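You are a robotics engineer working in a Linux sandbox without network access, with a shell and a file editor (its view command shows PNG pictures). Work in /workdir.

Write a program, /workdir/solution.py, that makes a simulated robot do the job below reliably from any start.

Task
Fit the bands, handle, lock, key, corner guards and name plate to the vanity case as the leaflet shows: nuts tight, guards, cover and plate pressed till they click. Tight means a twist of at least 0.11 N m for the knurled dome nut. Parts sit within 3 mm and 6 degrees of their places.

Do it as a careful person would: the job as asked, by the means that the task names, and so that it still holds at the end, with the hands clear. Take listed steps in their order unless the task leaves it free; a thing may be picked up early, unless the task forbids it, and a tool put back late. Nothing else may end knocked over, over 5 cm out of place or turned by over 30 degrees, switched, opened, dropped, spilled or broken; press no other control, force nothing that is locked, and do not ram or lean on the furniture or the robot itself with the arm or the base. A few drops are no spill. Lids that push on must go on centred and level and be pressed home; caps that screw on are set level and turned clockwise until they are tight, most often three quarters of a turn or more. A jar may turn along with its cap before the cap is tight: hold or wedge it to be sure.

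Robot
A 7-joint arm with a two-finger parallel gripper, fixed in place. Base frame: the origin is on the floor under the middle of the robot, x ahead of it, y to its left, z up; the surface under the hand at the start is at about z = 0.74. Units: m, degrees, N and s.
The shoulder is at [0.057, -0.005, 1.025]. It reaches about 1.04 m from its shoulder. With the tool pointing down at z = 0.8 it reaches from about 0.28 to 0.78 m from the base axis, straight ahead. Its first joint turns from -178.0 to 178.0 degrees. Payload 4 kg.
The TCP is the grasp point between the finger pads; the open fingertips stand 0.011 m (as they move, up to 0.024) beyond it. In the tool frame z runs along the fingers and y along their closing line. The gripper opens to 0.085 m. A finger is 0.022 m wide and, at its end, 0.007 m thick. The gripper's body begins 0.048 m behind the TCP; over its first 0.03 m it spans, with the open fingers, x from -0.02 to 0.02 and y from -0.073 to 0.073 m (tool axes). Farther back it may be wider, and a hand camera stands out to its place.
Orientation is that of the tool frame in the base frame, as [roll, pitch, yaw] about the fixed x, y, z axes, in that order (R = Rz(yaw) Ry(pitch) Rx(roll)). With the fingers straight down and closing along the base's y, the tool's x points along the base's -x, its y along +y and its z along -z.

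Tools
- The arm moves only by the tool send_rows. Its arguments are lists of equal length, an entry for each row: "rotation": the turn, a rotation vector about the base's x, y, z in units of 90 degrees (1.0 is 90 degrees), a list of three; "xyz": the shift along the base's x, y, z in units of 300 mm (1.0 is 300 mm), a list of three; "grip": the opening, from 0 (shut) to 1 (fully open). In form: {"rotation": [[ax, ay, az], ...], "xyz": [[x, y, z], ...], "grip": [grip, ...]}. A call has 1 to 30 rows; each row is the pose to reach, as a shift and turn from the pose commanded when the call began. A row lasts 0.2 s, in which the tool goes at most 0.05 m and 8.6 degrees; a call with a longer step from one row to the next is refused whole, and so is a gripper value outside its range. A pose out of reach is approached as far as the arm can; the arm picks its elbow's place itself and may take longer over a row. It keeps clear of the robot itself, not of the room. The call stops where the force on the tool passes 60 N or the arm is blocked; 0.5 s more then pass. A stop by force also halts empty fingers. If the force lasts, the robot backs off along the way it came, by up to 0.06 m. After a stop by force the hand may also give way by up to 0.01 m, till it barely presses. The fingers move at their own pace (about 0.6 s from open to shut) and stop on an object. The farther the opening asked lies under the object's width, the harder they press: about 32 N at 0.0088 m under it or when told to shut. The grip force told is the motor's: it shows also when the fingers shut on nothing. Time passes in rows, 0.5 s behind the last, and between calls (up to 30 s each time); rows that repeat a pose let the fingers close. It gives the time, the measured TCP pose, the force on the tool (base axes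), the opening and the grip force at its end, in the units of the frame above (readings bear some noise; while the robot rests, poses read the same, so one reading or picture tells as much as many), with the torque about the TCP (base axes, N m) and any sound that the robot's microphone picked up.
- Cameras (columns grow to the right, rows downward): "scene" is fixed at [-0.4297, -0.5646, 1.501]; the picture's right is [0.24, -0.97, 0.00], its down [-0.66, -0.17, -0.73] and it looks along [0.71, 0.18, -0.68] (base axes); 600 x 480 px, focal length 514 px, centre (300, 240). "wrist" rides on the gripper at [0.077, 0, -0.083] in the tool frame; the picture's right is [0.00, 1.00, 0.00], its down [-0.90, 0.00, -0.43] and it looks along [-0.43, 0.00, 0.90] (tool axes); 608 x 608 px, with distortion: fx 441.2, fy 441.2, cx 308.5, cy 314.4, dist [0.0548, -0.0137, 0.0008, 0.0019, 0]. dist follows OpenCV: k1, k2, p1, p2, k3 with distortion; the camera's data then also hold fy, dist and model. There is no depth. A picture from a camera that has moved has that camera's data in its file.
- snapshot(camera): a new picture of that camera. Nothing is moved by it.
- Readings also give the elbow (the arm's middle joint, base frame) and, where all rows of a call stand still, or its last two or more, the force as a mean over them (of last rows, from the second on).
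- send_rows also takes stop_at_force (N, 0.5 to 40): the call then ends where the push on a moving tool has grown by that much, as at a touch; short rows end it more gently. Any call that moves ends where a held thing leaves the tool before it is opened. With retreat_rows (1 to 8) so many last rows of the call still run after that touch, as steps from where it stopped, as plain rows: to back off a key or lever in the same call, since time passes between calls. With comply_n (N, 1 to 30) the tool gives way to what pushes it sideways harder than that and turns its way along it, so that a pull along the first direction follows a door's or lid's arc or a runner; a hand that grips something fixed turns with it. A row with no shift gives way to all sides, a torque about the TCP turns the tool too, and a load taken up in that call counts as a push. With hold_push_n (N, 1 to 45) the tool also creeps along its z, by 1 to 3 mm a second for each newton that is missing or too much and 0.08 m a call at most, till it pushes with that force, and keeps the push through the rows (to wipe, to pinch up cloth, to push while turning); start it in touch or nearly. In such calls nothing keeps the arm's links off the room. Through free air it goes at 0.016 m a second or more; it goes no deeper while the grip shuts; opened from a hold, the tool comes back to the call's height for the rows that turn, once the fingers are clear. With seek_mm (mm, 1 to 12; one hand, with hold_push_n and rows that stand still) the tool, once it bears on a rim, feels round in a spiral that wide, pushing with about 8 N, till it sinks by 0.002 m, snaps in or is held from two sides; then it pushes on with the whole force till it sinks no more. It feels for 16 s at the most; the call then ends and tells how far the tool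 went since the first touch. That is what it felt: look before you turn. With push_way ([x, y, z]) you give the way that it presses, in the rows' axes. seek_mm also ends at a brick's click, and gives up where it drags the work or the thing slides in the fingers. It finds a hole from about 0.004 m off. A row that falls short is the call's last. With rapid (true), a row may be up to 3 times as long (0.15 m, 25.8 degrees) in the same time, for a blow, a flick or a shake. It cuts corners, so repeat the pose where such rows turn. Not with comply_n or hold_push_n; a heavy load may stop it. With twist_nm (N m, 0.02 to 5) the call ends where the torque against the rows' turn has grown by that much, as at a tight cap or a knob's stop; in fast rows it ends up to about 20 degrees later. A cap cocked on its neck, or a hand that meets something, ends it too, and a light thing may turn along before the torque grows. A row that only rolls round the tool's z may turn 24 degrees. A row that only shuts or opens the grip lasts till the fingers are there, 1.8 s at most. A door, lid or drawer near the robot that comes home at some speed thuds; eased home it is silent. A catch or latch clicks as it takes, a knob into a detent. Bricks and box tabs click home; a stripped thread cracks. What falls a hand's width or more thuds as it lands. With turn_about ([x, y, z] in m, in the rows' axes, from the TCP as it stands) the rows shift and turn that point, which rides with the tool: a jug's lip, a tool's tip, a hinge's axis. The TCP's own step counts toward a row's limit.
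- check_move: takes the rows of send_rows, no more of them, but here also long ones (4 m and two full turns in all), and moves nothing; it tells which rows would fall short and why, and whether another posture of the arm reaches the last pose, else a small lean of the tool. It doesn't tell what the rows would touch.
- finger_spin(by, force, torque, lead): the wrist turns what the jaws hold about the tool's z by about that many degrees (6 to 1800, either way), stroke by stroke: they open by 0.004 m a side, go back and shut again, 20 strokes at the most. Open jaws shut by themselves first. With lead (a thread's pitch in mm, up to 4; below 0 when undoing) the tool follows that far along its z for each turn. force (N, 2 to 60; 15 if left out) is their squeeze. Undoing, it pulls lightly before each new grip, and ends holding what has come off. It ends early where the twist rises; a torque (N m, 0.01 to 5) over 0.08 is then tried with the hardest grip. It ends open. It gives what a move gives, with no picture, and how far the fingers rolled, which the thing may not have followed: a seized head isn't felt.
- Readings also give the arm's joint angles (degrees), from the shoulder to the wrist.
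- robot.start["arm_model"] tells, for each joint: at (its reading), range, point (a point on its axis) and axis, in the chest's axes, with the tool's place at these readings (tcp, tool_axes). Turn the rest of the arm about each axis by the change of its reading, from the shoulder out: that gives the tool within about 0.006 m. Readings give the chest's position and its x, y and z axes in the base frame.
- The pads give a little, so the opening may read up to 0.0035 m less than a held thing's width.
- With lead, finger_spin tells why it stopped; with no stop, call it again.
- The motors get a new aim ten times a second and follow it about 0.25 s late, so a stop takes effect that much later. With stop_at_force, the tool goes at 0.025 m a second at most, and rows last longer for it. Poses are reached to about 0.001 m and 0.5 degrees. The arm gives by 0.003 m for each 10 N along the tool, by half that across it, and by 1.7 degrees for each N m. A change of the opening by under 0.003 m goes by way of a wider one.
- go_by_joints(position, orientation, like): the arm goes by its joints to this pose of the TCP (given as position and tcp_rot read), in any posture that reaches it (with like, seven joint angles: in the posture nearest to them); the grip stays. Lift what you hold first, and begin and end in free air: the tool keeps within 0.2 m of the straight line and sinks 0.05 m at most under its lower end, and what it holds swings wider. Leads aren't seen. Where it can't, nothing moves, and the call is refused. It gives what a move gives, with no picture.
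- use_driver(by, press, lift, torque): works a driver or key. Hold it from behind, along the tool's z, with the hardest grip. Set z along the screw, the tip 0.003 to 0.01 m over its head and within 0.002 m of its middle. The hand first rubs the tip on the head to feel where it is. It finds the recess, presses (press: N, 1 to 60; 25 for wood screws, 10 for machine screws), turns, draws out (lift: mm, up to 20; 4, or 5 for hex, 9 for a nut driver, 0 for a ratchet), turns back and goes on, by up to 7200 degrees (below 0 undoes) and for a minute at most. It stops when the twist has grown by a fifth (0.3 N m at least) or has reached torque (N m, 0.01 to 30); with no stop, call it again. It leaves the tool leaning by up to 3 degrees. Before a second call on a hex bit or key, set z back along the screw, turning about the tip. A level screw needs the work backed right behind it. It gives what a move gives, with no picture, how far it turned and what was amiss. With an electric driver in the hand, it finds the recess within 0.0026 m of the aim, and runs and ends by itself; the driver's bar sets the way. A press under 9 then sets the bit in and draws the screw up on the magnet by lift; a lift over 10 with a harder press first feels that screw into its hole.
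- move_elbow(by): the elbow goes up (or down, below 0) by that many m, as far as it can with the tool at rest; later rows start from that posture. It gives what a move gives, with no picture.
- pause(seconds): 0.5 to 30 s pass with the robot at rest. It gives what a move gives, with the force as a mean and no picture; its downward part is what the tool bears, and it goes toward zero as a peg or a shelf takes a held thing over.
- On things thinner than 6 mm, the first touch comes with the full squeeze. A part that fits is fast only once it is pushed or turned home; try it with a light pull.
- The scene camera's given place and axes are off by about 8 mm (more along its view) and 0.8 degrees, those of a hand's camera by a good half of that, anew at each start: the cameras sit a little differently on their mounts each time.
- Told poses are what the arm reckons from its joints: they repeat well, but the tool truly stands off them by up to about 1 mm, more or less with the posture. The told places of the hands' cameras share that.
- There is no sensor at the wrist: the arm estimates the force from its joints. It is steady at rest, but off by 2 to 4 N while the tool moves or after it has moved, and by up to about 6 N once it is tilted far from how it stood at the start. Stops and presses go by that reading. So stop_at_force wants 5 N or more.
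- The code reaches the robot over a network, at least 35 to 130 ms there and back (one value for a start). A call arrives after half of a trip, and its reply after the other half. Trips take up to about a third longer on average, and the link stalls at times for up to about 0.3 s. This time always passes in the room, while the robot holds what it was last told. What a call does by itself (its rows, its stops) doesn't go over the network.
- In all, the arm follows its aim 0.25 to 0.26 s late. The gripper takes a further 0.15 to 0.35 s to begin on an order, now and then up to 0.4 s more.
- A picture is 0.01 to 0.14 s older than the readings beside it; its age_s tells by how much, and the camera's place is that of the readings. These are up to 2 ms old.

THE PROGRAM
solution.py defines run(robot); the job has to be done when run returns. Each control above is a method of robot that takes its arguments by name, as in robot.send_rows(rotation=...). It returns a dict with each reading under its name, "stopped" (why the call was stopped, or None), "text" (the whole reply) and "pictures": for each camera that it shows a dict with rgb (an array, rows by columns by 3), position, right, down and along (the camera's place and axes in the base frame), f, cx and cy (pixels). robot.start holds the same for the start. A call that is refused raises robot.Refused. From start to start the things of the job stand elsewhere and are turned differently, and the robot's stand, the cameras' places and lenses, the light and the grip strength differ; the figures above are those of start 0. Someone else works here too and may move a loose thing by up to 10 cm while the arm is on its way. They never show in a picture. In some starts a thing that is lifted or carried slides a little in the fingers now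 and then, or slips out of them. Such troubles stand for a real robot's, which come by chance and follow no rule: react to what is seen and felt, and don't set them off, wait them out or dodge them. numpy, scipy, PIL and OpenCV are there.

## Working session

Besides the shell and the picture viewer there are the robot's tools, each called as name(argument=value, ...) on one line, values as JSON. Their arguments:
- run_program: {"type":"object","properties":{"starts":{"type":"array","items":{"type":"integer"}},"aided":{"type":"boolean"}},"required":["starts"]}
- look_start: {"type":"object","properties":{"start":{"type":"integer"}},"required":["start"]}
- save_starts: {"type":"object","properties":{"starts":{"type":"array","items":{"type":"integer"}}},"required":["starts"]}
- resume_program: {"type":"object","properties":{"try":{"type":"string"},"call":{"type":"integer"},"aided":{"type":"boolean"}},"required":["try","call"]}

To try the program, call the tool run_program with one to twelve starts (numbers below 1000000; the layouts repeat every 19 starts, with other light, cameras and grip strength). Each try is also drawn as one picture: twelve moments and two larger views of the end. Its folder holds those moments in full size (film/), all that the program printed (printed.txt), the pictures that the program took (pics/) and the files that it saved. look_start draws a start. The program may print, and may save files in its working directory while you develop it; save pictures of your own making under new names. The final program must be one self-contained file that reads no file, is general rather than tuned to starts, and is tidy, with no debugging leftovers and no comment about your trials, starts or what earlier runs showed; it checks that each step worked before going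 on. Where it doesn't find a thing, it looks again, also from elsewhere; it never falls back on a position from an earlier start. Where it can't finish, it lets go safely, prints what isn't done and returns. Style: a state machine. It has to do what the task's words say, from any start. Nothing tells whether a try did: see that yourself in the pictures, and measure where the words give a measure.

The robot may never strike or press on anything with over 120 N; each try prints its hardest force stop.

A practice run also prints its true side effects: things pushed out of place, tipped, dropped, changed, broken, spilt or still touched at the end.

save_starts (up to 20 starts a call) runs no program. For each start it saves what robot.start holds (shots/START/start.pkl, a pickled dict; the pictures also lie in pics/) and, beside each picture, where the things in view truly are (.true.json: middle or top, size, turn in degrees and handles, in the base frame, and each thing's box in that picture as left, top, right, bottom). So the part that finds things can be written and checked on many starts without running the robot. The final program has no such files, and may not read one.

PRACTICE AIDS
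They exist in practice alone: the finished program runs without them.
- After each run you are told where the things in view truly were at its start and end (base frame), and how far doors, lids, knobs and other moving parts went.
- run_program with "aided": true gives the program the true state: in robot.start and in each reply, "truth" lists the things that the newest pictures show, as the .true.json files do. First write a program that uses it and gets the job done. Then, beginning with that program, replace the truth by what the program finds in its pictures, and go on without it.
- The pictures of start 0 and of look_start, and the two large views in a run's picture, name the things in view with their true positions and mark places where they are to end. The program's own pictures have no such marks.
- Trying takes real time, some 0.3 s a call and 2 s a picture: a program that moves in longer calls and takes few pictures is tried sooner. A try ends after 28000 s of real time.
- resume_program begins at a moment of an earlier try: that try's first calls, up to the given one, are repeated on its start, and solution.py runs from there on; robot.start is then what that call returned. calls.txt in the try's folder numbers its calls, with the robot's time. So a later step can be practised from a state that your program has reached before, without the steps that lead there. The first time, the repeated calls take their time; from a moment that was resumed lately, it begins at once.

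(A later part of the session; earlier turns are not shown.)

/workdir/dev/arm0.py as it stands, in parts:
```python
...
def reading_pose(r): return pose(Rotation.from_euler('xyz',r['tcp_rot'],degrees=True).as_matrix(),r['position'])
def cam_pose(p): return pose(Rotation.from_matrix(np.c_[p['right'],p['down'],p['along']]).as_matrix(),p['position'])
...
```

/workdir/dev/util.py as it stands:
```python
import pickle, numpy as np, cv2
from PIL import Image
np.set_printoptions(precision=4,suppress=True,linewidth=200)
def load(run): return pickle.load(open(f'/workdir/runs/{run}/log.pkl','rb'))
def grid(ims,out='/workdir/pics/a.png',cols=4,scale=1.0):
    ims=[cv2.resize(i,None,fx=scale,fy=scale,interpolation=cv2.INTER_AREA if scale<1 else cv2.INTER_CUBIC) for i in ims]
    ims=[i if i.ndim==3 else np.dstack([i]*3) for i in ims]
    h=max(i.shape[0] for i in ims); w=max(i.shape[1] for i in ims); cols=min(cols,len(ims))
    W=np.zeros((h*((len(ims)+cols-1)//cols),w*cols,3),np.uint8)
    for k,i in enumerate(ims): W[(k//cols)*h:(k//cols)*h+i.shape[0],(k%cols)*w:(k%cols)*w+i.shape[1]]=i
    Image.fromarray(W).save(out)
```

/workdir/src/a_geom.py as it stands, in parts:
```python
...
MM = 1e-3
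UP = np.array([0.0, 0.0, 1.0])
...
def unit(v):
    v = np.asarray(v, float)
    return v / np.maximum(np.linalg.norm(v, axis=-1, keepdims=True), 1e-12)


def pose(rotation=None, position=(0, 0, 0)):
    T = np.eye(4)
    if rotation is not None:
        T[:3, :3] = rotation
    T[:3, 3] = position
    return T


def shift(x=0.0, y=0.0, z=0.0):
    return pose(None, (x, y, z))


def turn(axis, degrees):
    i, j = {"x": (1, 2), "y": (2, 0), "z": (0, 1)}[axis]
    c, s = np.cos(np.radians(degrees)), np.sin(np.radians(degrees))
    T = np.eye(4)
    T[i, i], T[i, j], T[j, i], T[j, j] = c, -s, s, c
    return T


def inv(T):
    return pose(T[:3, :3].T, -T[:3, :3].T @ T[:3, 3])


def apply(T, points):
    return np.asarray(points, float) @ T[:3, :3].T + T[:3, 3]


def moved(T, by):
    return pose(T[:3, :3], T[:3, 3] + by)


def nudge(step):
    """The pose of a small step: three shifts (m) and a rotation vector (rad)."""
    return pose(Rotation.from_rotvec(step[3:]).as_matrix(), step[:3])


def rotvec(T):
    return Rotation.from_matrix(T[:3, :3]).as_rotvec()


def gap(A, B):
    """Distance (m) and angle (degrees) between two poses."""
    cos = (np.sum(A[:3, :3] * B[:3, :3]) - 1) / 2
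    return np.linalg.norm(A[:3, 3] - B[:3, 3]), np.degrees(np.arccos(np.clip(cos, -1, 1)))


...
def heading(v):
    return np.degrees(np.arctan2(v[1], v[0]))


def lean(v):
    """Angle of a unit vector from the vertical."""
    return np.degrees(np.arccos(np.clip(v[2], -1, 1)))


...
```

View /workdir/pics/a.png

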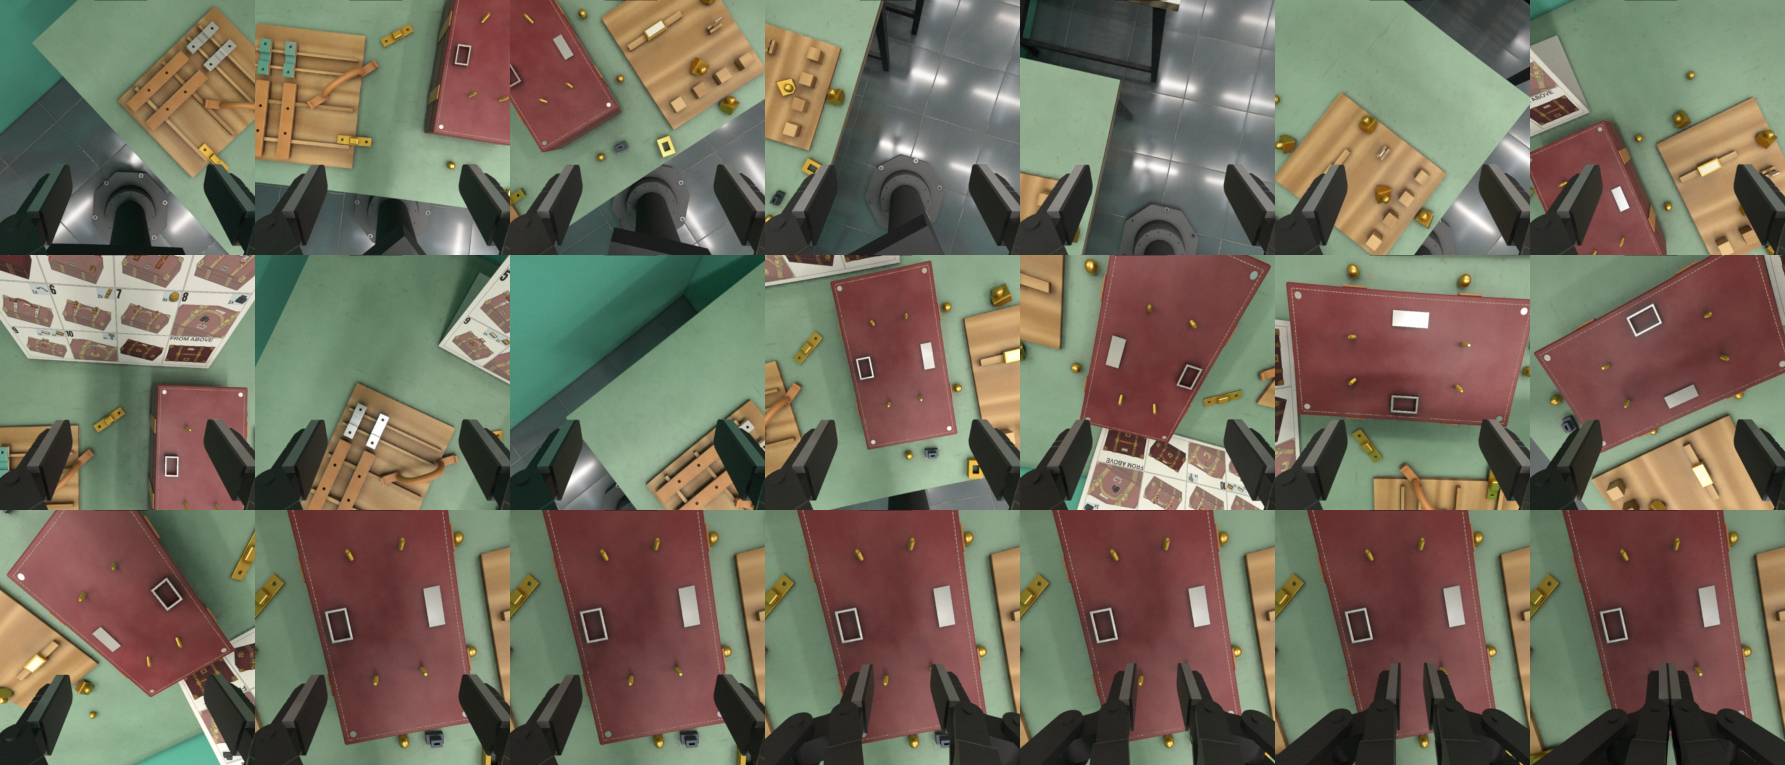

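```bash
cd /workdir; cat > dev/t1.py <<'EOF'
exec(open('/workdir/src/a_geom.py').read()); exec(open('/workdir/dev/arm0.py').read())
from util import *
def proj(p,C,X):
    x=apply(inv(C),X); u=x[...,0]/x[...,2]; v=x[...,1]/x[...,2]; k1,k2,p1,p2,k3=p['dist']; r=u*u+v*v; d=1+r*(k1+r*(k2+r*k3))
    return np.stack([p['f']*(u*d+2*p1*u*v+p2*(r+2*u*u))+p['cx'],p['fy']*(v*d+p1*(r+2*v*v)+2*p2*u*v)+p['cy']],-1)
def rect(p,C,T,xr,yr,res):
    xs=np.arange(xr[0],xr[1]+1e-9,res); ys=np.arange(yr[1],yr[0]-1e-9,-res); X,Y=np.meshgrid(xs,ys)
    uv=proj(p,C,apply(T,np.stack([X,Y,0*X],-1))).astype(np.float32)
    return cv2.remap(p['rgb'],uv[...,0],uv[...,1],cv2.INTER_CUBIC)
if __name__=='__main__':
    L=load('006_start0'); c=L[0]['truth'][0]; T=shift(*c['centre'][:2],0.82)@turn('z',c['yaw'])
    ims=[rect(l['pic'],cam_pose(l['pic']),T,(-.16,.16),(-.1,.1),0.0004) for l in L if l['tag']=='case']
    grid(ims[1:5],cols=2)
EOF
./py dev/t1.py
```

```text
(no output)
```

View /workdir/pics/a.png

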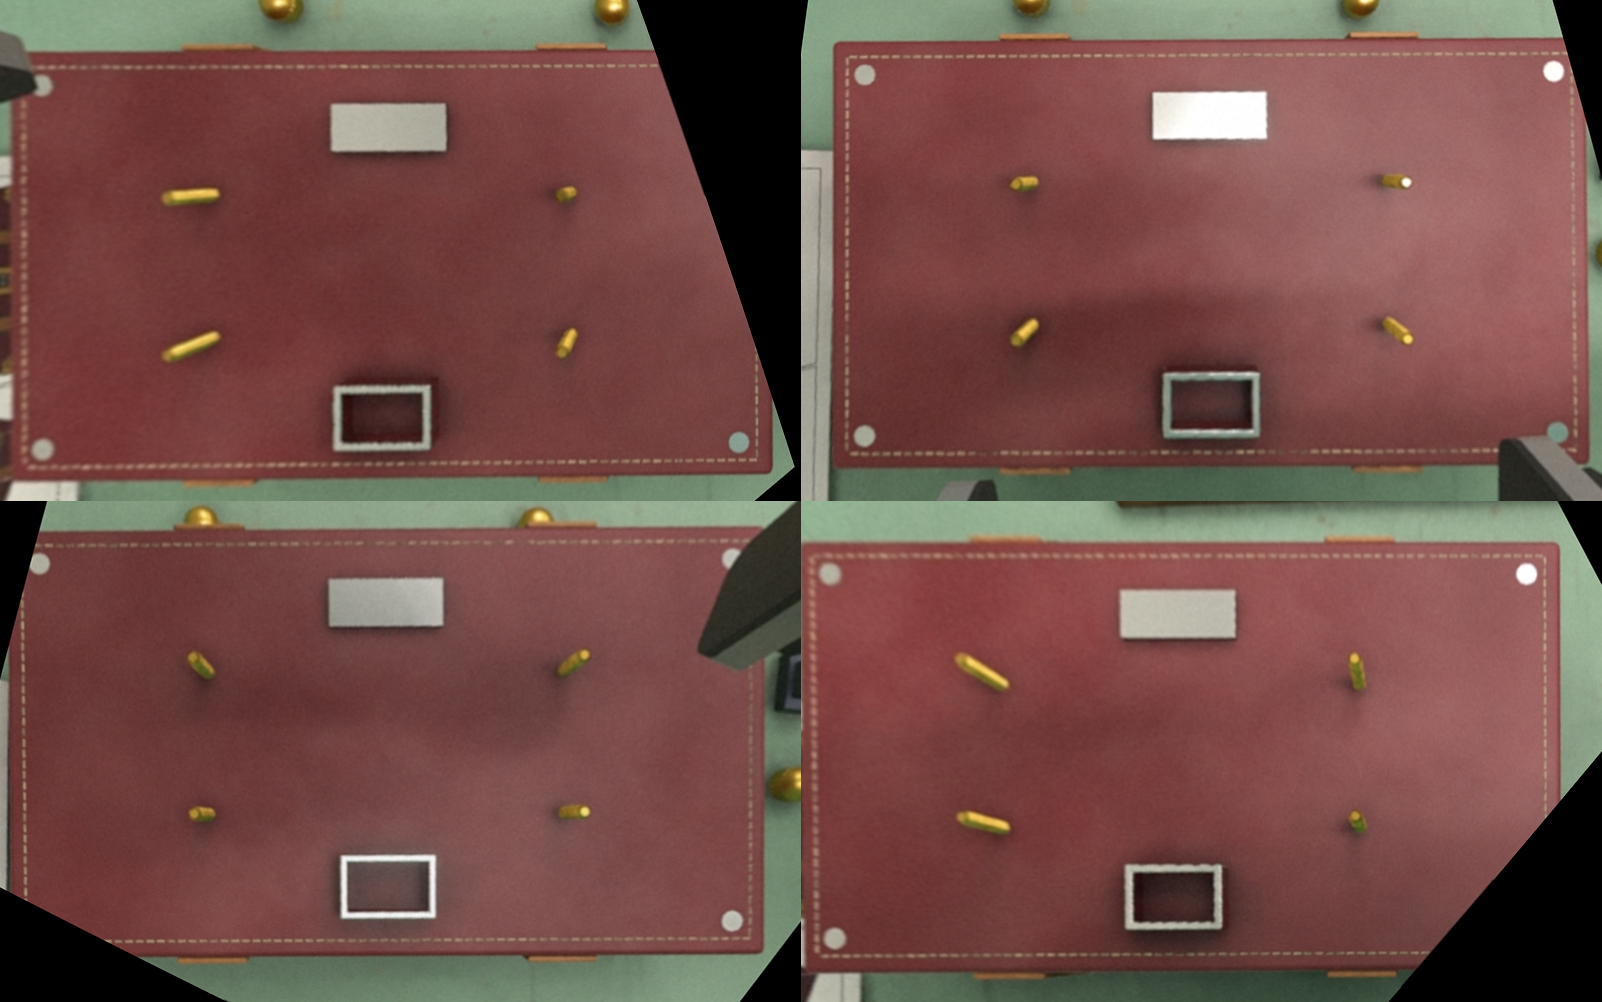

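```bash
cd /workdir; cat > src/b_shape.py <<'EOF'
# ---------------------------------------------------------------- shapes (given in mm)

def box(x0, x1, y0, y1, z0, z1):
    return np.array(list(itertools.product((x0, x1), (y0, y1), (z0, z1))), float)


def slab(length, width, z0, z1, x=0.0, y=0.0):
    return box(x - length / 2, x + length / 2, y - width / 2, y + width / 2, z0, z1)


def ring(radius, z, x=0.0, y=0.0, sides=24):
    a = np.arange(sides) * 2 * np.pi / sides
    return np.c_[x + radius * np.cos(a), y + radius * np.sin(a), np.full(sides, z)]


def frame(length, width, z, x=0.0, y=0.0):
    return np.array([[x + a * length / 2, y + b * width / 2, z]
                     for a, b in ((1, 1), (-1, 1), (-1, -1), (1, -1))])


def lathe(profile, x=0.0, y=0.0, sides=24):
    return np.vstack([ring(radius, z, x, y, sides) for radius, z in profile])


def planes_of(corners):
    """The faces of a convex solid as rows (normal, offset); inside is below zero."""
    planes = ConvexHull(corners).equations
    return planes[np.unique(planes.round(6) + 0.0, axis=0, return_index=True)[1]]


def depth_outside(planes, points):
    return (points @ planes[:, :3].T + planes[:, 3]).max(axis=-1)


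def shadowed(planes, points, eye, slack=0.15 * MM):
    """Which of the points a convex solid hides from the eye."""
    start = points @ planes[:, :3].T + planes[:, 3] + slack
    rate = (eye - points) @ planes[:, :3].T
    rate = np.where(np.abs(rate) < 1e-12, 1e-12, rate)
    cross = -start / rate
    enter = np.where(rate < 0, cross, 0).max(axis=1)
    leave = np.where(rate > 0, cross, 1).min(axis=1)
    return np.maximum(enter, 0) < np.minimum(leave, 1)


class Shape:
    """A thing as convex solids, with outlines drawn on its upward faces, sampled along its edges.

    marks are outlines at which the colour changes, seams are bright lines; both are closed loops.
    Solids in mute hide what is behind them but show no edges of their own.
    """

    def __init__(self, solids, marks=(), seams=(), mute=(), spacing=1.5, creases=0.5):
        self.solids = [np.asarray(s, float) * MM for s in (*solids, *mute)]
        self.planes = [planes_of(s) for s in self.solids]
        self.corners = np.vstack(self.solids)
        self.middle = (self.corners.min(axis=0) + self.corners.max(axis=0)) / 2
        self.radius = np.linalg.norm(self.corners - self.middle, axis=1).max()
        self.spacing = spacing * MM
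        rows = [self._solid_edges(i, creases) for i in range(len(solids))]
        for loops, bright in ((marks, 0), (seams, 1)):
            for loop in loops:
                for a, b in zip(loop * MM, np.roll(loop, -1, axis=0) * MM):
                    rows.append(self._sample(a, b, UP, UP, 1.0, bright))
        table = np.vstack(rows)
        self.point, self.along, self.left, self.right = (table[:, i:i + 3] for i in (0, 3, 6, 9))
        self.crease, self.bright = table[:, 12], table[:, 13] > 0

    def _sample(self, a, b, left, right, crease, bright):
        n = max(1, round(np.linalg.norm(b - a) / self.spacing))
        points = a + np.outer((np.arange(n) + 0.5) / n, b - a)
        return np.c_[points, np.tile([*(b - a) / n, *left, *right, crease, bright], (n, 1))]

    def _solid_edges(self, index, creases):
        corners = self.solids[index]
        hull = ConvexHull(corners)
        rows = []
        for face, neighbours in enumerate(hull.neighbors):
            for k, other in enumerate(neighbours):
                left, right = hull.equations[face, :3], hull.equations[other, :3]
                if other > face and left @ right < 0.9999:
                    a, b = corners[np.delete(hull.simplices[face], k)]
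                    rows.append(self._sample(a, b, left, right, creases * (left @ right < 0.5), 0))
        table = np.vstack(rows)
        free = np.ones(len(table), bool)
        for other, planes in enumerate(self.planes):
            if other != index:
                free &= depth_outside(planes, table[:, :3]) > 0.02 * MM
        return table[free]

    def edges_from(self, eye):
        """The samples seen from the eye (in the shape's frame), and how sharp each should be."""
        sight = eye - self.point
        a = np.einsum("ij,ij->i", sight, self.left) > 0
        b = np.einsum("ij,ij->i", sight, self.right) > 0
        weight = np.where(a != b, 1.0, (a & b) * self.crease)
        seen = np.flatnonzero(weight)
        for planes in self.planes:
            seen = seen[~shadowed(planes, self.point[seen], eye)]
        return seen, weight[seen]


EOF
cat > src/d_view.py <<'EOF'
# ---------------------------------------------------------------- pictures

class View:
    """One picture with the pose of its camera."""

    def __init__(self, picture, correction=None):
        axes = np.c_[picture["right"], picture["down"], picture["along"]]
        self.told = pose(Rotation.from_matrix(axes).as_matrix(), picture["position"])
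        self.camera = self.told if correction is None else self.told @ correction
        self.focal = np.array([picture["f"], picture.get("fy", picture["f"])])
        self.centre = np.array([picture["cx"], picture["cy"]]) - 0.5
        self.lens = np.array(picture.get("dist", np.zeros(5)), float)
        self.rgb = np.ascontiguousarray(picture["rgb"], np.uint8)
        self.open = np.zeros(self.rgb.shape[:2], np.uint8)
        self.open[5:-3, 3:-3] = 1
        self.screens = []
        lab = cv2.cvtColor(self.rgb.astype(np.float32) / 255, cv2.COLOR_RGB2Lab)
        self.colour = np.dstack([cv2.GaussianBlur(lab[..., 0], (0, 0), 0.7),
                                 cv2.GaussianBlur(lab[..., 1:], (0, 0), 0.9)])
        self._edge_maps = {}

    @property
    def eye(self):
        return self.camera[:3, 3]

    def pixels(self, points):
        """Where points given in the camera's frame show."""
        xy = np.clip(points[..., :2] / np.maximum(points[..., 2:], 1e-3), -1.5, 1.5)
        x, y = xy[..., 0], xy[..., 1]
        k1, k2, p1, p2, k3 = self.lens
        r = x * x + y * y
        scale = 1 + r * (k1 + r * (k2 + r * k3))
        return np.stack([x * scale + 2 * p1 * x * y + p2 * (r + 2 * x * x),
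                         y * scale + p1 * (r + 2 * y * y) + 2 * p2 * x * y], -1) * self.focal + self.centre

    def project(self, points):
        return self.pixels(apply(inv(self.camera), points))

    def rays(self, pixels):
        flat = (np.asarray(pixels, float).reshape(-1, 1, 2) - self.centre) / self.focal
        xy = cv2.undistortPoints(flat, np.eye(3), self.lens).reshape(-1, 2)
        rays = unit(np.c_[xy, np.ones(len(xy))]) @ self.camera[:3, :3].T
        return rays.reshape(*np.shape(pixels)[:-1], 3)

    def on_level(self, pixels, z):
        rays = self.rays(pixels)
        return self.eye + rays * (z - self.eye[2]) / np.minimum(rays[..., 2:], -1e-3)

    def shows(self, pixels):
        rows, columns = self.open.shape
        u = np.clip(np.round(pixels[..., 0]).astype(int), 0, columns - 1)
        v = np.clip(np.round(pixels[..., 1]).astype(int), 0, rows - 1)
        return self.open[v, u] > 0

    def outline(self, shape, T):
        """The edge samples of a thing at T that show: indices, pixels, normals, weights (px)."""
        seen, weight = shape.edges_from(apply(inv(T), self.eye))
        points = apply(T, shape.point[seen])
        pixels = self.project(points)
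        along = self.project(points + shape.along[seen] @ T[:3, :3].T) - pixels
        keep = self.shows(pixels)
        for planes in self.screens:
            keep &= ~shadowed(planes, points, self.eye, 0.0)
        weight = weight * np.linalg.norm(along, axis=1)
        return seen[keep], pixels[keep], unit(along[keep, ::-1] * (1, -1)), weight[keep]

    def edges_near(self, pixels, normals, bright, reach):
        """For each sample the likeliest edge across it: its offset (px) and how clear it is (0 to 1)."""
        step = 0.5 if reach < 6 else 1.0
        lag = round(1 / step)
        offsets = np.arange(-reach - 3, reach + 3.01, step)
        grid = pixels[:, None] + offsets[:, None] * normals[:, None]
        sideways = (normals[:, ::-1] * (1, -1))[:, None]
        profile = sum(cv2.remap(self.colour, (grid + k * sideways).astype(np.float32), None, cv2.INTER_CUBIC,
                                borderMode=cv2.BORDER_REPLICATE) for k in (-1.5, 0, 1.5)) / 3
        strength = np.linalg.norm(np.roll(profile, -lag, 1) - np.roll(profile, lag, 1), axis=2)
        pale = profile[..., 0] - 0.5 * profile[..., 1]
        ridge = pale - (np.roll(pale, 2 * lag, 1) + np.roll(pale, -2 * lag, 1)) / 2
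        strength = np.where(bright[:, None], np.maximum(2 * ridge, 0), strength)
        before, after = np.roll(strength, 1, 1), np.roll(strength, -1, 1)
        clear = strength ** 2 / (strength ** 2 + FAINT_EDGE ** 2)
        peak = (strength >= before) & (strength > after) & (np.abs(offsets) <= reach)
        liking = peak * clear * strength ** 0.25 * np.exp(-(offsets / reach) ** 2)
        pick = np.arange(len(pixels)), liking.argmax(axis=1)
        bend = np.minimum(before[pick] + after[pick] - 2 * strength[pick], -1e-6)
        between_steps = np.clip((before[pick] - after[pick]) / (2 * bend), -0.5, 0.5)
        return offsets[pick[1]] + step * between_steps, clear[pick] * peak[pick]

    def edge_maps(self, slack):
        """For each of several directions, how near every pixel is to an edge facing that way."""
        if slack not in self._edge_maps:
            gx = cv2.Sobel(self.colour, cv2.CV_32F, 1, 0, scale=0.25)
            gy = cv2.Sobel(self.colour, cv2.CV_32F, 0, 1, scale=0.25)
            xx, yy, xy = (cv2.GaussianBlur(g.sum(axis=2), (0, 0), 0.8) for g in (gx * gx, gy * gy, gx * gy))
            power = np.hypot(xx - yy, 2 * xy)
            clear = self.open * power / (power + FAINT_EDGE ** 2)
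            facing = np.arctan2(2 * xy, xx - yy)
            disc = cv2.getStructuringElement(cv2.MORPH_ELLIPSE, (2 * (slack // 2) + 1,) * 2)
            maps = []
            for k in range(DIRECTIONS):
                agree = np.maximum(np.cos(facing - 2 * np.pi * k / DIRECTIONS), 0) ** 3
                spread = cv2.dilate((clear * agree).astype(np.float32), disc)
                maps.append(cv2.GaussianBlur(spread, (0, 0), slack / 2))
            self._edge_maps[slack] = np.array(maps)
        return self._edge_maps[slack]


FAINT_EDGE = 4.0
DIRECTIONS = 12


# ---------------------------------------------------------------- fitting shapes to pictures

@dataclass
class Fit:
    pose: np.ndarray
    score: float = 0.0      # the share of the outline that lies on edges
    length: float = 0.0     # the length of outline that shows (px)
    doubt: np.ndarray = None    # the covariance of the step that led to the pose


def leeway(across, up, tilt, spin):
    """How far a pose may be off: mm across and up, degrees of tilt and of spin."""
    return np.r_[across * MM, across * MM, up * MM, np.radians([tilt, tilt, spin])]


def agreement(shape, views, T, within=1.2):
    """The share of the outline of a thing at T that lies on edges, and that outline's length."""
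    on_edge = length = 0.0
    for view in views:
        seen, pixels, normals, weight = view.outline(shape, T)
        if len(seen):
            offset, clear = view.edges_near(pixels, normals, shape.bright[seen], 3)
            on_edge += np.sum(weight * clear * np.exp(-0.5 * (offset / within) ** 2))
            length += weight.sum()
    return on_edge / max(length, 1.0), length


def fit(shape, views, guess, sigma, reaches=(8, 5, 3, 2), axes=None, start=None):
    """Slide a thing from a guessed pose until its outline lies on the edges in the pictures.

    sigma is the leeway of the guess, taken in the frame axes (at first the base's, through the thing).
    """
    axes = shift(*apply(guess, shape.middle)) if axes is None else axes
    local = inv(axes) @ guess
    step = np.zeros(6)
    if start is not None:
        away = inv(axes) @ start @ inv(local)
        step = np.r_[away[:3, 3], rotvec(away)]
    prior = np.diag(1 / np.square(sigma))
    normal_matrix = prior
    for reach in reaches:
        here = axes @ nudge(step)
        rows = []
        for view in views:
            seen, pixels, normals, weight = view.outline(shape, here @ local)
            if len(seen) < 4:
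                continue
            offset, clear = view.edges_near(pixels, normals, shape.bright[seen], reach)
            points = apply(local, shape.point[seen])
            slopes = [np.sum((view.project(apply(axes @ nudge(step + d), points)) - pixels) * normals, 1) / 1e-5
                      for d in np.eye(6) * 1e-5]
            rows.append(np.c_[np.transpose(slopes), offset, weight * clear])
        if not rows:
            break
        table = np.vstack(rows)
        slopes, offset, weight = table[:, :6], table[:, 6], table[:, 7] * EDGE_WORTH
        change = np.zeros(6)
        for scale in (1.0, 0.6, 0.4, 0.3, 0.3):
            trust = weight / (1 + ((offset - slopes @ change) / (scale * reach)) ** 2) ** 1.5
            normal_matrix = slopes.T @ (slopes * trust[:, None]) + prior
            change = np.linalg.solve(normal_matrix, slopes.T @ (trust * offset) - prior @ step)
        step = step + change
    T = axes @ nudge(step) @ local
    return Fit(T, *agreement(shape, views, T), np.linalg.inv(normal_matrix))


EDGE_WORTH = 0.5


def search(shape, view, guesses, radius, slack=3, count=3):
    """Shift each guessed pose sideways by up to radius (m); give the few that lie best on edges."""
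    maps = view.edge_maps(slack)
    found = []
    for T in guesses:
        seen, pixels, normals, weight = view.outline(shape, T)
        if len(seen) < 8:
            continue
        middle = apply(T, shape.middle)
        span = int(radius * view.focal[0] / np.linalg.norm(middle - view.eye)) + 1
        even = np.searchsorted(np.cumsum(weight), (np.arange(90) + 0.5) / 90 * weight.sum())
        ways = np.round(np.arctan2(normals[even, 1], normals[even, 0]) / np.pi * DIRECTIONS).astype(int)
        total = np.zeros((2 * span + 1, 2 * span + 1), np.float32)
        for (u, v), way in zip(np.round(pixels[even]).astype(int) - span, ways % DIRECTIONS):
            patch = maps[way, max(v, 0):v + 2 * span + 1, max(u, 0):u + 2 * span + 1]
            top, left = max(-v, 0), max(-u, 0)
            total[top:top + patch.shape[0], left:left + patch.shape[1]] += patch
        _, best, _, place = cv2.minMaxLoc(total)
        there = view.on_level(view.project(middle) + place - span, middle[2])
        found.append((best / 90, moved(T, there - middle)))
    chosen = []
    for score, T in sorted(found, key=lambda item: -item[0]):
        if all(d > 0.3 * shape.radius or a > 20 for d, a in (gap(T, other.pose) for other in chosen)):
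            chosen.append(Fit(T, score))
        if len(chosen) == count:
            break
    return chosen


EOF
cat > dev/lib.py <<'EOF'
import glob,os
from util import *
for f in sorted(glob.glob('/workdir/src/*.py')): exec(compile(open(f).read(),f,'exec'))
def draw(view,items,scale=4,pad=12,size=None,match=False,box_=None):
    "items: list of (shape,T)"
    outs=[view.outline(s,T) for s,T in items]
    px=np.vstack([o[1] for o in outs]+[view.project(apply(items[0][1],items[0][0].middle))[None]])
    lo=px.min(0)-pad; hi=px.max(0)+pad; c=(lo+hi)/2; r=(hi-lo).max()/2
    if box_: c=np.array(box_[:2],float); r=box_[2]
    if size: scale=size/(2*r)
    n=int(round(2*r*scale)); M=np.array([[scale,0,n/2-c[0]*scale],[0,scale,n/2-c[1]*scale]])
    im=cv2.warpAffine(view.rgb,M,(n,n),flags=cv2.INTER_CUBIC)
    cols=[(0,255,255),(255,0,255),(0,0,255),(255,255,255)]
    for k,((s,T),(seen,p,nr,w)) in enumerate(zip(items,outs)):
        for q in p@M[:,:2].T+M[:,2]: cv2.circle(im,(int(q[0]*16),int(q[1]*16)),14,cols[k%4],-1,cv2.LINE_AA,4)
    return im
def ps(T):
    return '[%.1f %.1f %.1f] yaw %.1f tilt %.1f'%(*(T[:3,3]*1000),heading(T[:3,0]),lean(T[:3,2]))
def label(im,t):
    im=im.copy(); cv2.putText(im,t,(3,14),cv2.FONT_HERSHEY_SIMPLEX,0.45,(0,0,0),3,cv2.LINE_AA); cv2.putText(im,t,(3,14),cv2.FONT_HERSHEY_SIMPLEX,0.45,(255,255,255),1,cv2.LINE_AA); return im
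def tune(make,par,obs,free=None,rounds=4,sig=leeway(.5,.5,.1,.1),reach=3,psig=leeway(5,5,10,10)):
    "obs: list of [views,T]; joint fit of shape parameters, poses and small per-view offsets"
    from scipy.spatial import cKDTree
    par=dict(par); free=list(free or par); nv=sum(len(o[0]) for o in obs); n=len(free)+6*len(obs)+6*nv
    dv=np.zeros((nv,6)); dp=np.zeros((len(obs),6))
    for it in range(rounds):
        sh=make(**par); alts=[make(**{**par,k:par[k]+0.2}) for k in free]; J=[];r=[];W=[]; iv=0
        for io,(views,T0) in enumerate(obs):
            A=shift(*T0[:3,3])
            for v in views:
                f=lambda d: A@nudge(dv[iv]+dp[io]+d)@inv(A)@T0
                T=f(np.zeros(6)); seen,p,nr,w=v.outline(sh,T)
                if len(seen)>3:
                    off,cl=v.edges_near(p,nr,sh.bright[seen],reach if it<rounds-2 else 2); Jv=np.zeros((len(p),n))
                    for k,a in enumerate(alts):
                        s2,p2,n2,_=v.outline(a,T); dd,j=cKDTree(np.c_[a.point[s2],np.abs(unit(a.along[s2]))*0.003]).query(np.c_[sh.point[seen],np.abs(unit(sh.along[seen]))*0.003])
                        dot=np.sum(n2[j]*nr,1); Jv[:,k]=np.where((abs(dot)>0.95)&(dd<sh.spacing*.8),np.sum((p2[j]-p)*n2[j],1)*np.sign(dot)/0.2,0)
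                    Jp=np.transpose([np.sum((v.project(apply(f(d),sh.point[seen]))-p)*nr,1)/1e-5 for d in np.eye(6)*1e-5])
                    o=len(free)+6*io; Jv[:,o:o+6]=Jp; o=len(free)+6*len(obs)+6*iv; Jv[:,o:o+6]=Jp
                    J.append(Jv); r.append(off); W.append(w*cl*.5)
                iv+=1
        J=np.vstack(J); r=np.concatenate(r); W=np.concatenate(W)
        P=1/np.r_[np.ones(len(free))*1.0,np.tile(psig,len(obs)),np.tile(sig,nv)]**2; cur=np.r_[np.zeros(len(free)),dp.ravel(),dv.ravel()]; x=np.zeros(n)
        for sc in (2,1.2,.8,.7):
            w=W/(1+((r-J@x)/sc)**2)**1.5; H=J.T@(J*w[:,None])+np.diag(P); x=np.linalg.solve(H,J.T@(w*r)-P*cur)
        for k,f_ in enumerate(free): par[f_]+=x[k]
        dp+=x[len(free):len(free)+6*len(obs)].reshape(-1,6); dv+=x[len(free)+6*len(obs):].reshape(-1,6)
    sd=np.sqrt(np.diag(np.linalg.inv(H)))
    print(', '.join('%s=%.2f(%.2f)'%(k,par[k],sd[i]) for i,k in enumerate(free)),'| med res %.2f'%np.median(abs(r-J@x)))
    out=[];iv=0
    for io,(views,T0) in enumerate(obs):
        A=shift(*T0[:3,3])
        for v in views: out.append((v,A@nudge(dv[iv]+dp[io])@inv(A)@T0)); iv+=1
    return par,out
EOF
cat > dev/t2.py <<'EOF'
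from lib import *
from scipy.optimize import least_squares
def mk(sx=144,sy=79,dx=137,dy=72,dr=4,px=46,py=19,pc=55,pz=1,ox=38,oy=26,ix=32,iy=20,oc=-60,oz=8,tx=70,ty=29,tr=2.5,tz=25,L=300,W=170,e=2):
    return Shape([lathe([(tr,0),(tr,tz)],a*tx,b*ty,12) for a in(1,-1) for b in (1,-1)]+[np.vstack([slab(L,W,-80,-e),slab(L-.6*e,W-.6*e,-80,-.3*e),slab(L-2*e,W-2*e,-80,0)])]*0,
      marks=[ring(dr,.2,a*dx,b*dy) for a in(1,-1) for b in (1,-1)]+[frame(px,py,pz,0,pc),frame(ox,oy,oz,0,oc),frame(ix,iy,oz,0,oc)],seams=[frame(2*sx,2*sy,0)],mute=[slab(ox,oy,0,oz,0,oc)],spacing=2)
import inspect
def defaults(f): return {k:v.default for k,v in inspect.signature(f).parameters.items()}
def handeye(views,Ts,prior=True):
    Cs=[inv(v.camera)@T for v,T in zip(views,Ts)]; T0=Ts[0]; T0=shift(*T0[:3,3])@turn('z',heading(T0[:3,0]))
    def res(x,raw=False):
        X=nudge(x[:6]); T=T0@nudge(np.r_[x[6:9],0,0,x[9]]); E=[inv(T)@v.told@X@C for v,C in zip(views,Cs)]
        R=np.array([np.r_[e[:3,3]*1000,np.degrees(rotvec(e))] for e in E])
        return (R,X,T) if raw else np.r_[(R/[.3,.3,.3,.1,.1,.05]).ravel(),x[:6]/leeway(5,8,.5,.5)]
    s=least_squares(res,np.zeros(10),x_scale=1e-3); return (*res(s.x,True),s.x,np.sqrt(np.diag(np.linalg.inv(s.jac.T@s.jac))))
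if __name__=='__main__':
  sh=mk(); obs=[]; sets=[]
  for st in (0,1,3,6):
    L=load(f'006_start{st}'); c=L[0]['truth'][0]; T=shift(*c['centre'][:2],0.822)@turn('z',c['yaw'])
    views=[View(l['pic']) for l in L if l['tag']=='case']; sets.append(views)
    for v in views:
        g=search(sh,v,[T],0.02,5)[0]; f=fit(sh,[v],g.pose,leeway(10,10,2,2),(8,8,5,3,2)); obs.append([[v],f.pose])
  par,out=tune(mk,defaults(mk),obs,[k for k in defaults(mk) if k not in('sx','L','W','e')],rounds=5)
  for views in sets:
    R,X,T,x,sd=handeye(views,[T for v,T in out if v in views]); print(R.round(2)); print(ps(T),x[:3]*1000,np.degrees(x[3:6]),sd[:3]*1000,np.degrees(sd[3:6]))
  grid([draw(v,[(mk(**par),T)],size=800) for v,T in out[1:3]],cols=2)
EOF
time ./py dev/t2.py
```

```text
sy=78.57(0.01), dx=136.83(0.02), dy=71.43(0.02), dr=4.06(0.02), px=44.69(0.04), py=18.52(0.03), pc=54.38(0.02), pz=2.88(0.07), ox=36.50(0.04), oy=24.77(0.08), ix=31.10(0.05), iy=18.78(0.08), oc=-59.19(0.04), oz=9.52(0.07), tx=70.50(0.02), ty=28.21(0.02), tr=2.48(0.01), tz=19.97(0.11) | med res 0.12
[[-0.16 -0.01 -0.39  0.02  0.03 -0.01]
 [ 0.11  0.07 -0.04  0.07  0.06  0.02]
 [ 0.13 -0.08  0.01  0.02  0.08 -0.02]
 [ 0.14  0.22 -0.04  0.03  0.02 -0.  ]
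 [-0.09 -0.08  0.09  0.02  0.1  -0.  ]
 [-0.13 -0.11  0.37  0.05  0.01  0.01]]
[363.2 -482.3 825.6] yaw 132.9 tilt 0.0 [-4.8753  2.4419 -3.0404] [ 0.6463 -0.1539  0.3649] [0.2737 0.4183 0.9839] [0.0399 0.0732 0.1913]
[[-0.05  0.12 -0.35 -0.03  0.    0.01]
 [ 0.01 -0.01  0.09 -0.08 -0.03  0.01]
 [ 0.03 -0.08 -0.07 -0.12 -0.04  0.  ]
 [ 0.02  0.12 -0.08 -0.15  0.02 -0.01]
 [ 0.08  0.   -0.16 -0.01  0.02 -0.  ]
 [-0.09 -0.14  0.57 -0.1  -0.   -0.01]]
[450.7 -449.8 825.2] yaw -135.1 tilt 0.0 [ 0.2995  2.2125 -1.0509] [ 0.2447  0.3012 -0.0689] [0.2717 0.4191 0.9885] [0.0399 0.0736 0.1903]
[[-0.04  0.12 -0.85  0.01  0.1   0.01]
 [-0.09  0.21  0.11  0.08  0.09  0.03]
 [ 0.06 -0.05  0.12 -0.02  0.06 -0.01]
 [ 0.02 -0.24  0.28  0.06  0.03 -0.01]
 [ 0.08  0.06  0.32  0.04  0.1  -0.01]
 [-0.15 -0.19 -0.06  0.12  0.1  -0.01]
 [ 0.12  0.09  0.08  0.04  0.09  0.  ]]
[521.9 2.3 825.1] yaw 9.8 tilt 0.0 [-2.3055 -1.9254  1.7894] [ 0.7035  0.1911 -0.4966] [0.2637 0.3072 0.5411] [0.0371 0.0684 0.1542]
[[ 0.51 -0.06 -0.69 -0.08 -0.39  0.09]
 [-0.18 -0.39 -0.55 -0.69 -0.65 -0.04]
 [ 0.41  0.18  0.08 -0.32 -0.51  0.04]
 [-0.08 -0.11  1.53 -2.76  0.08 -0.2 ]
 [ 0.06  0.07 -0.27 -0.04  0.29  0.07]
 [-0.11  0.21  0.01 -1.    0.06 -0.05]
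 [-0.61  0.09 -0.11 -0.11 -0.35  0.09]]
[358.2 -283.6 826.0] yaw -88.9 tilt 0.0 [ 5.7709  2.8834 -5.7092] [ 0.2651 -0.1431 -1.5344] [0.2634 0.3092 0.5406] [0.0371 0.0686 0.154 ]
real	0m9.879s
user	0m10.502s
sys	0m0.920s
```

```bash
cd /workdir; cat > dev/t3.py <<'EOF'
from t2 import *
P=defaults(mk); P.update(sx=145,sy=79.1,dx=137.8,dy=71.9,px=45,py=18.6,pc=54.8,pz=2.9,ox=36.8,oy=24.9,ix=31.3,iy=18.9,oc=-59.6,oz=9.6,tx=71,ty=28.4,tz=21)
ims=[]
for st in (0,1,3,6):
    sh=mk(**P); obs=[]
    L=load(f'006_start{st}'); c=L[0]['truth'][0]; T=shift(*c['centre'][:2],0.824)@turn('z',c['yaw'])
    views=[View(l['pic']) for l in L if l['tag']=='case']
    for v in views:
        g=search(sh,v,[T@turn('z',a)@shift(z=z) for a in (-1,0,1) for z in (-.008,0,.008)],0.02,5)[0]; f=fit(sh,[v],g.pose,leeway(10,10,2,2),(8,8,5,3,2)); obs.append([[v],f.pose]); print('%.2f'%f.score,end=' ')
    par,out=tune(mk,P,obs,[k for k in P if k not in('sx','L','W','e')],rounds=6)
    R,X,T,x,sd=handeye(views,[T for v,T in out if v in views]); print(R.round(2)); print(ps(T),x[:3]*1000,np.degrees(x[3:6]),sd[:3]*1000,np.degrees(sd[3:6]))
    ims.append(draw(out[2][0],[(mk(**par),out[2][1])],size=800))
grid(ims[2:],cols=2)
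EOF
time ./py dev/t3.py
```

```text
0.88 0.88 0.88 0.84 0.88 0.82 sy=79.10(0.02), dx=137.76(0.05), dy=71.91(0.05), dr=4.11(0.03), px=44.99(0.09), py=18.67(0.06), pc=54.68(0.05), pz=2.87(0.17), ox=36.73(0.08), oy=26.52(0.11), ix=31.24(0.10), iy=17.40(0.13), oc=-60.39(0.06), oz=9.78(0.15), tx=71.00(0.05), ty=28.41(0.04), tr=2.49(0.03), tz=20.10(0.23) | med res 0.11
[[-0.16  0.01 -0.83  0.01  0.04 -0.01]
 [ 0.09  0.06 -0.09  0.06  0.05  0.02]
 [ 0.14 -0.07  0.11  0.01  0.06 -0.02]
 [ 0.15  0.19  0.07  0.03  0.03 -0.  ]
 [-0.1  -0.08  0.04  0.04  0.1   0.  ]
 [-0.13 -0.12  0.71  0.02  0.03  0.01]]
[363.2 -482.3 825.5] yaw 133.0 tilt 0.0 [-5.0099  2.7437 -4.7639] [ 0.6581 -0.1248  0.3142] [0.275  0.4188 0.9839] [0.0399 0.0732 0.1912]
0.88 0.89 0.84 0.81 0.89 0.84 sy=79.13(0.02), dx=137.81(0.05), dy=71.93(0.05), dr=4.11(0.03), px=45.11(0.09), py=18.81(0.06), pc=54.83(0.06), pz=2.81(0.17), ox=36.79(0.08), oy=24.02(0.14), ix=31.39(0.09), iy=19.77(0.12), oc=-59.22(0.06), oz=9.26(0.14), tx=71.01(0.05), ty=28.41(0.04), tr=2.49(0.03), tz=20.24(0.22) | med res 0.11
[[-0.05  0.1  -0.81 -0.04  0.01  0.01]
 [-0.01 -0.02  0.08 -0.1  -0.04  0.  ]
 [ 0.04 -0.09  0.01 -0.12 -0.03  0.  ]
 [ 0.01  0.12  0.01 -0.15  0.01 -0.02]
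 [ 0.1   0.   -0.16 -0.06  0.04  0.01]
 [-0.09 -0.12  0.87 -0.13  0.   -0.  ]]
[450.7 -449.8 825.3] yaw -135.1 tilt 0.0 [ 0.2864  2.386  -2.9773] [ 0.2244  0.3008 -0.0571] [0.2733 0.4196 0.9885] [0.0399 0.0736 0.1903]
0.85 0.86 0.86 0.78 0.84 0.90 0.80 sy=79.10(0.02), dx=137.77(0.05), dy=71.92(0.04), dr=4.13(0.03), px=45.07(0.08), py=18.67(0.05), pc=54.76(0.04), pz=2.95(0.13), ox=37.00(0.07), oy=24.93(0.13), ix=31.00(0.09), iy=18.89(0.14), oc=-59.57(0.07), oz=9.87(0.13), tx=70.98(0.05), ty=28.40(0.03), tr=2.52(0.03), tz=20.17(0.19) | med res 0.12
[[-0.03  0.13 -1.31  0.02  0.09  0.01]
 [-0.08  0.23  0.05  0.13  0.08  0.02]
 [ 0.02 -0.07  0.22 -0.02  0.06 -0.01]
 [ 0.05 -0.26  0.37  0.1   0.03 -0.01]
 [ 0.06  0.09  0.41  0.04  0.1  -0.01]
 [-0.13 -0.22 -0.11  0.13  0.1  -0.  ]
 [ 0.11  0.1   0.38  0.04  0.07  0.  ]]
[521.9 2.3 824.9] yaw 9.7 tilt 0.0 [-2.2886 -1.6942  0.1823] [ 0.7127  0.1794 -0.4622] [0.2649 0.3078 0.5411] [0.037  0.0684 0.1541]
0.90 0.91 0.85 0.89 0.86 0.90 0.85 sy=79.13(0.02), dx=137.81(0.04), dy=71.95(0.04), dr=4.01(0.03), px=44.80(0.08), py=18.48(0.05), pc=54.83(0.04), pz=2.78(0.11), ox=36.45(0.08), oy=21.95(0.06), ix=31.68(0.08), iy=21.92(0.06), oc=-58.02(0.03), oz=9.46(0.09), tx=70.98(0.04), ty=28.43(0.03), tr=2.52(0.03), tz=19.90(0.19) | med res 0.10
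[[-0.   -0.08 -0.92 -0.13 -0.01  0.03]
 [-0.16 -0.09 -0.29 -0.22 -0.02  0.01]
 [ 0.34  0.04  0.39 -0.22 -0.18 -0.03]
 [ 0.17 -0.26  0.   -0.22 -0.07 -0.03]
 [-0.07  0.07  0.08 -0.22  0.06 -0.01]
 [ 0.12  0.15  0.27 -0.18 -0.02  0.  ]
 [-0.4   0.17  0.46 -0.16  0.03  0.03]]
[358.2 -283.7 824.7] yaw -91.0 tilt 0.0 [ 6.7902  1.6999 -6.7107] [-0.0372 -0.673   0.6099] [0.2665 0.3097 0.5406] [0.037  0.0689 0.1536]
real	0m14.286s
user	0m16.720s
sys	0m0.404s
```

View /workdir/pics/a.png

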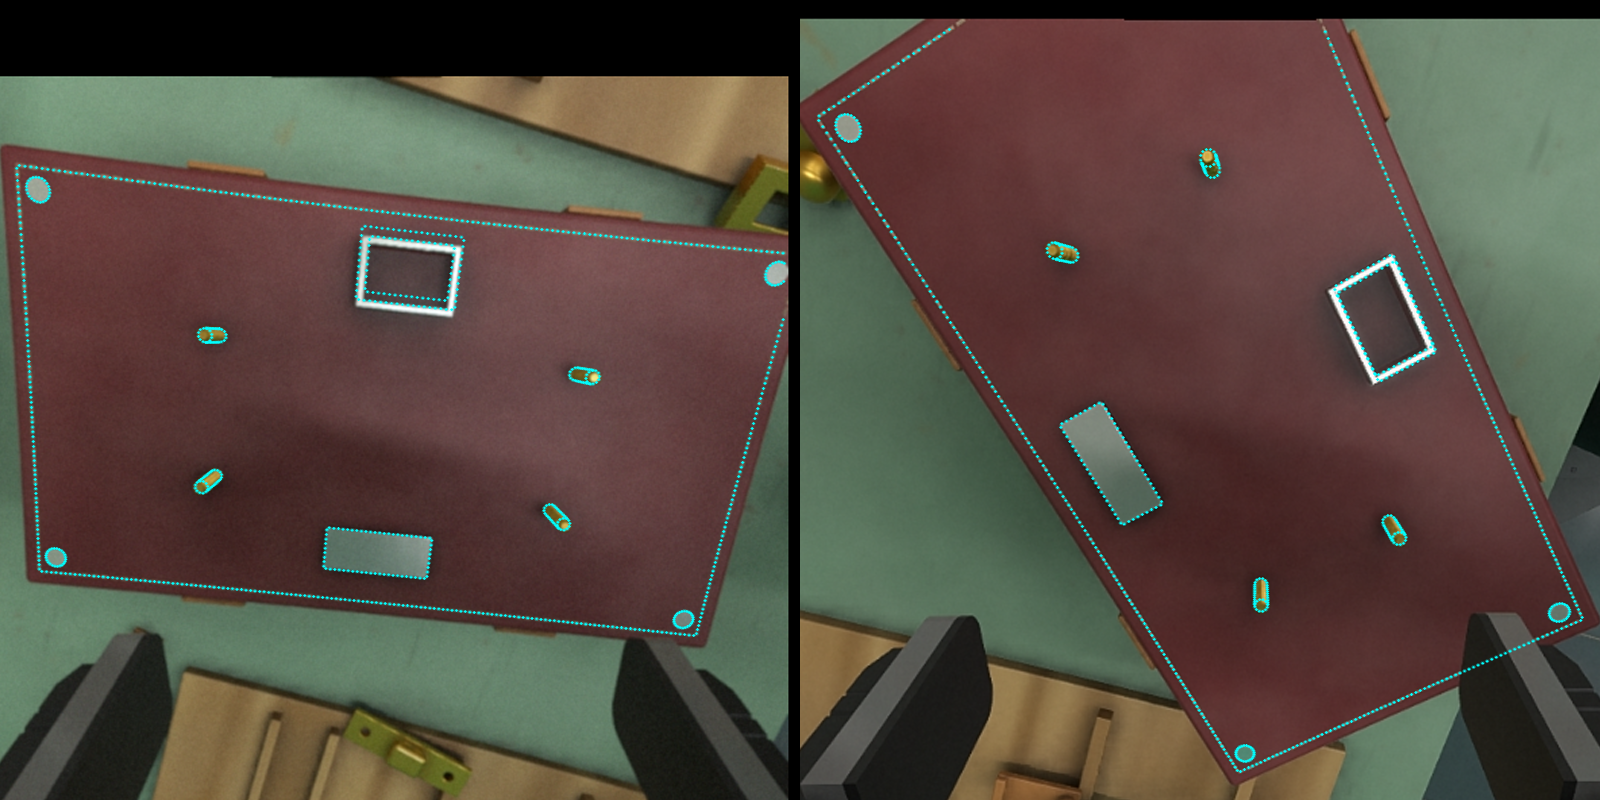

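```bash
cd /workdir; cat > dev/t3.py <<'EOF'
from t2 import *
P=defaults(mk); P.update(sx=143,sy=78,dx=136,dy=71,px=44.4,py=18.4,pc=54,pz=2.8,ox=36.5,oy=24.5,ix=30.8,iy=18.8,oc=-56,oz=9.6,tx=70,ty=28,tz=20)
cal={}
for st in (0,1,3,6):
    sh=mk(**P); obs=[]
    L=load(f'006_start{st}'); c=L[0]['truth'][0]; T=shift(*c['centre'][:2],0.824)@turn('z',c['yaw'])
    views=[View(l['pic']) for l in L if l['tag']=='case']
    for v in views:
        g=search(sh,v,[T@turn('z',a)@shift(z=z) for a in (-1,0,1) for z in (-.008,0,.008)],0.02,5)[0]; f=fit(sh,[v],g.pose,leeway(10,10,2,2),(8,8,5,3,2)); obs.append([[v],f.pose]); print('%.2f'%f.score,end=' ')
    par,out=tune(mk,P,obs,[k for k in P if k not in('sx','L','W','e')],rounds=6)
    R,X,T,x,sd=handeye(views,[T for v,T in out if v in views]); print(R[:,2].round(2)); print(ps(T),x[:3]*1000,np.degrees(x[3:6])); cal[st]=X
    ms=[inv(reading_pose(l['last']))@cam_pose(l['pic']) for l in L[1:]]
    print('told mount',np.mean([m[:3,3] for m in ms],0)*1000,np.std([m[:3,3] for m in ms],0)*1000,'true',(ms[0]@X)[:3,3]*1000, np.degrees(np.std([rotvec(m@inv(ms[0])) for m in ms],0)))
pickle.dump(cal,open('dev/cal006.pkl','wb'))
grid([l['pic']['rgb'][330:] for l in L if l['tag'] in('still','fingers')][:]+[cv2.resize(views[-1].rgb[100:170,150:302],None,fx=4,fy=4,interpolation=cv2.INTER_CUBIC)],cols=2,scale=1.4)
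im=np.array(Image.open('pics/a.png')).astype(float); Image.fromarray((255*(im/255)**.6).astype(np.uint8)).save('pics/a.png')
EOF
time ./py dev/t3.py
```

```text
0.94 0.93 0.63 0.89 0.94 0.88 sy=77.95(0.02), dx=135.84(0.06), dy=70.89(0.06), dr=4.06(0.04), px=44.32(0.10), py=18.51(0.06), pc=54.01(0.06), pz=2.56(0.18), ox=36.18(0.08), oy=24.29(0.06), ix=30.84(0.09), iy=18.95(0.07), oc=-55.96(0.04), oz=9.46(0.14), tx=70.02(0.05), ty=28.01(0.04), tr=2.48(0.03), tz=19.68(0.24) | med res 0.13
[-1.61 -1.72  8.44 -1.92 -1.63 -1.56]
[363.8 -482.7 823.7] yaw 132.9 tilt 0.0 [-4.6102  0.9622  2.3411] [ 0.7024 -0.1864  0.4082]Traceback (most recent call last):
  File "/workdir/dev/t3.py", line 12, in <module>
    ms=[inv(reading_pose(l['last']))@cam_pose(l['pic']) for l in L[1:]]
            ^^^^^^^^^^^^
NameError: name 'reading_pose' is not defined

real	0m4.390s
user	0m4.998s
sys	0m0.224s
```

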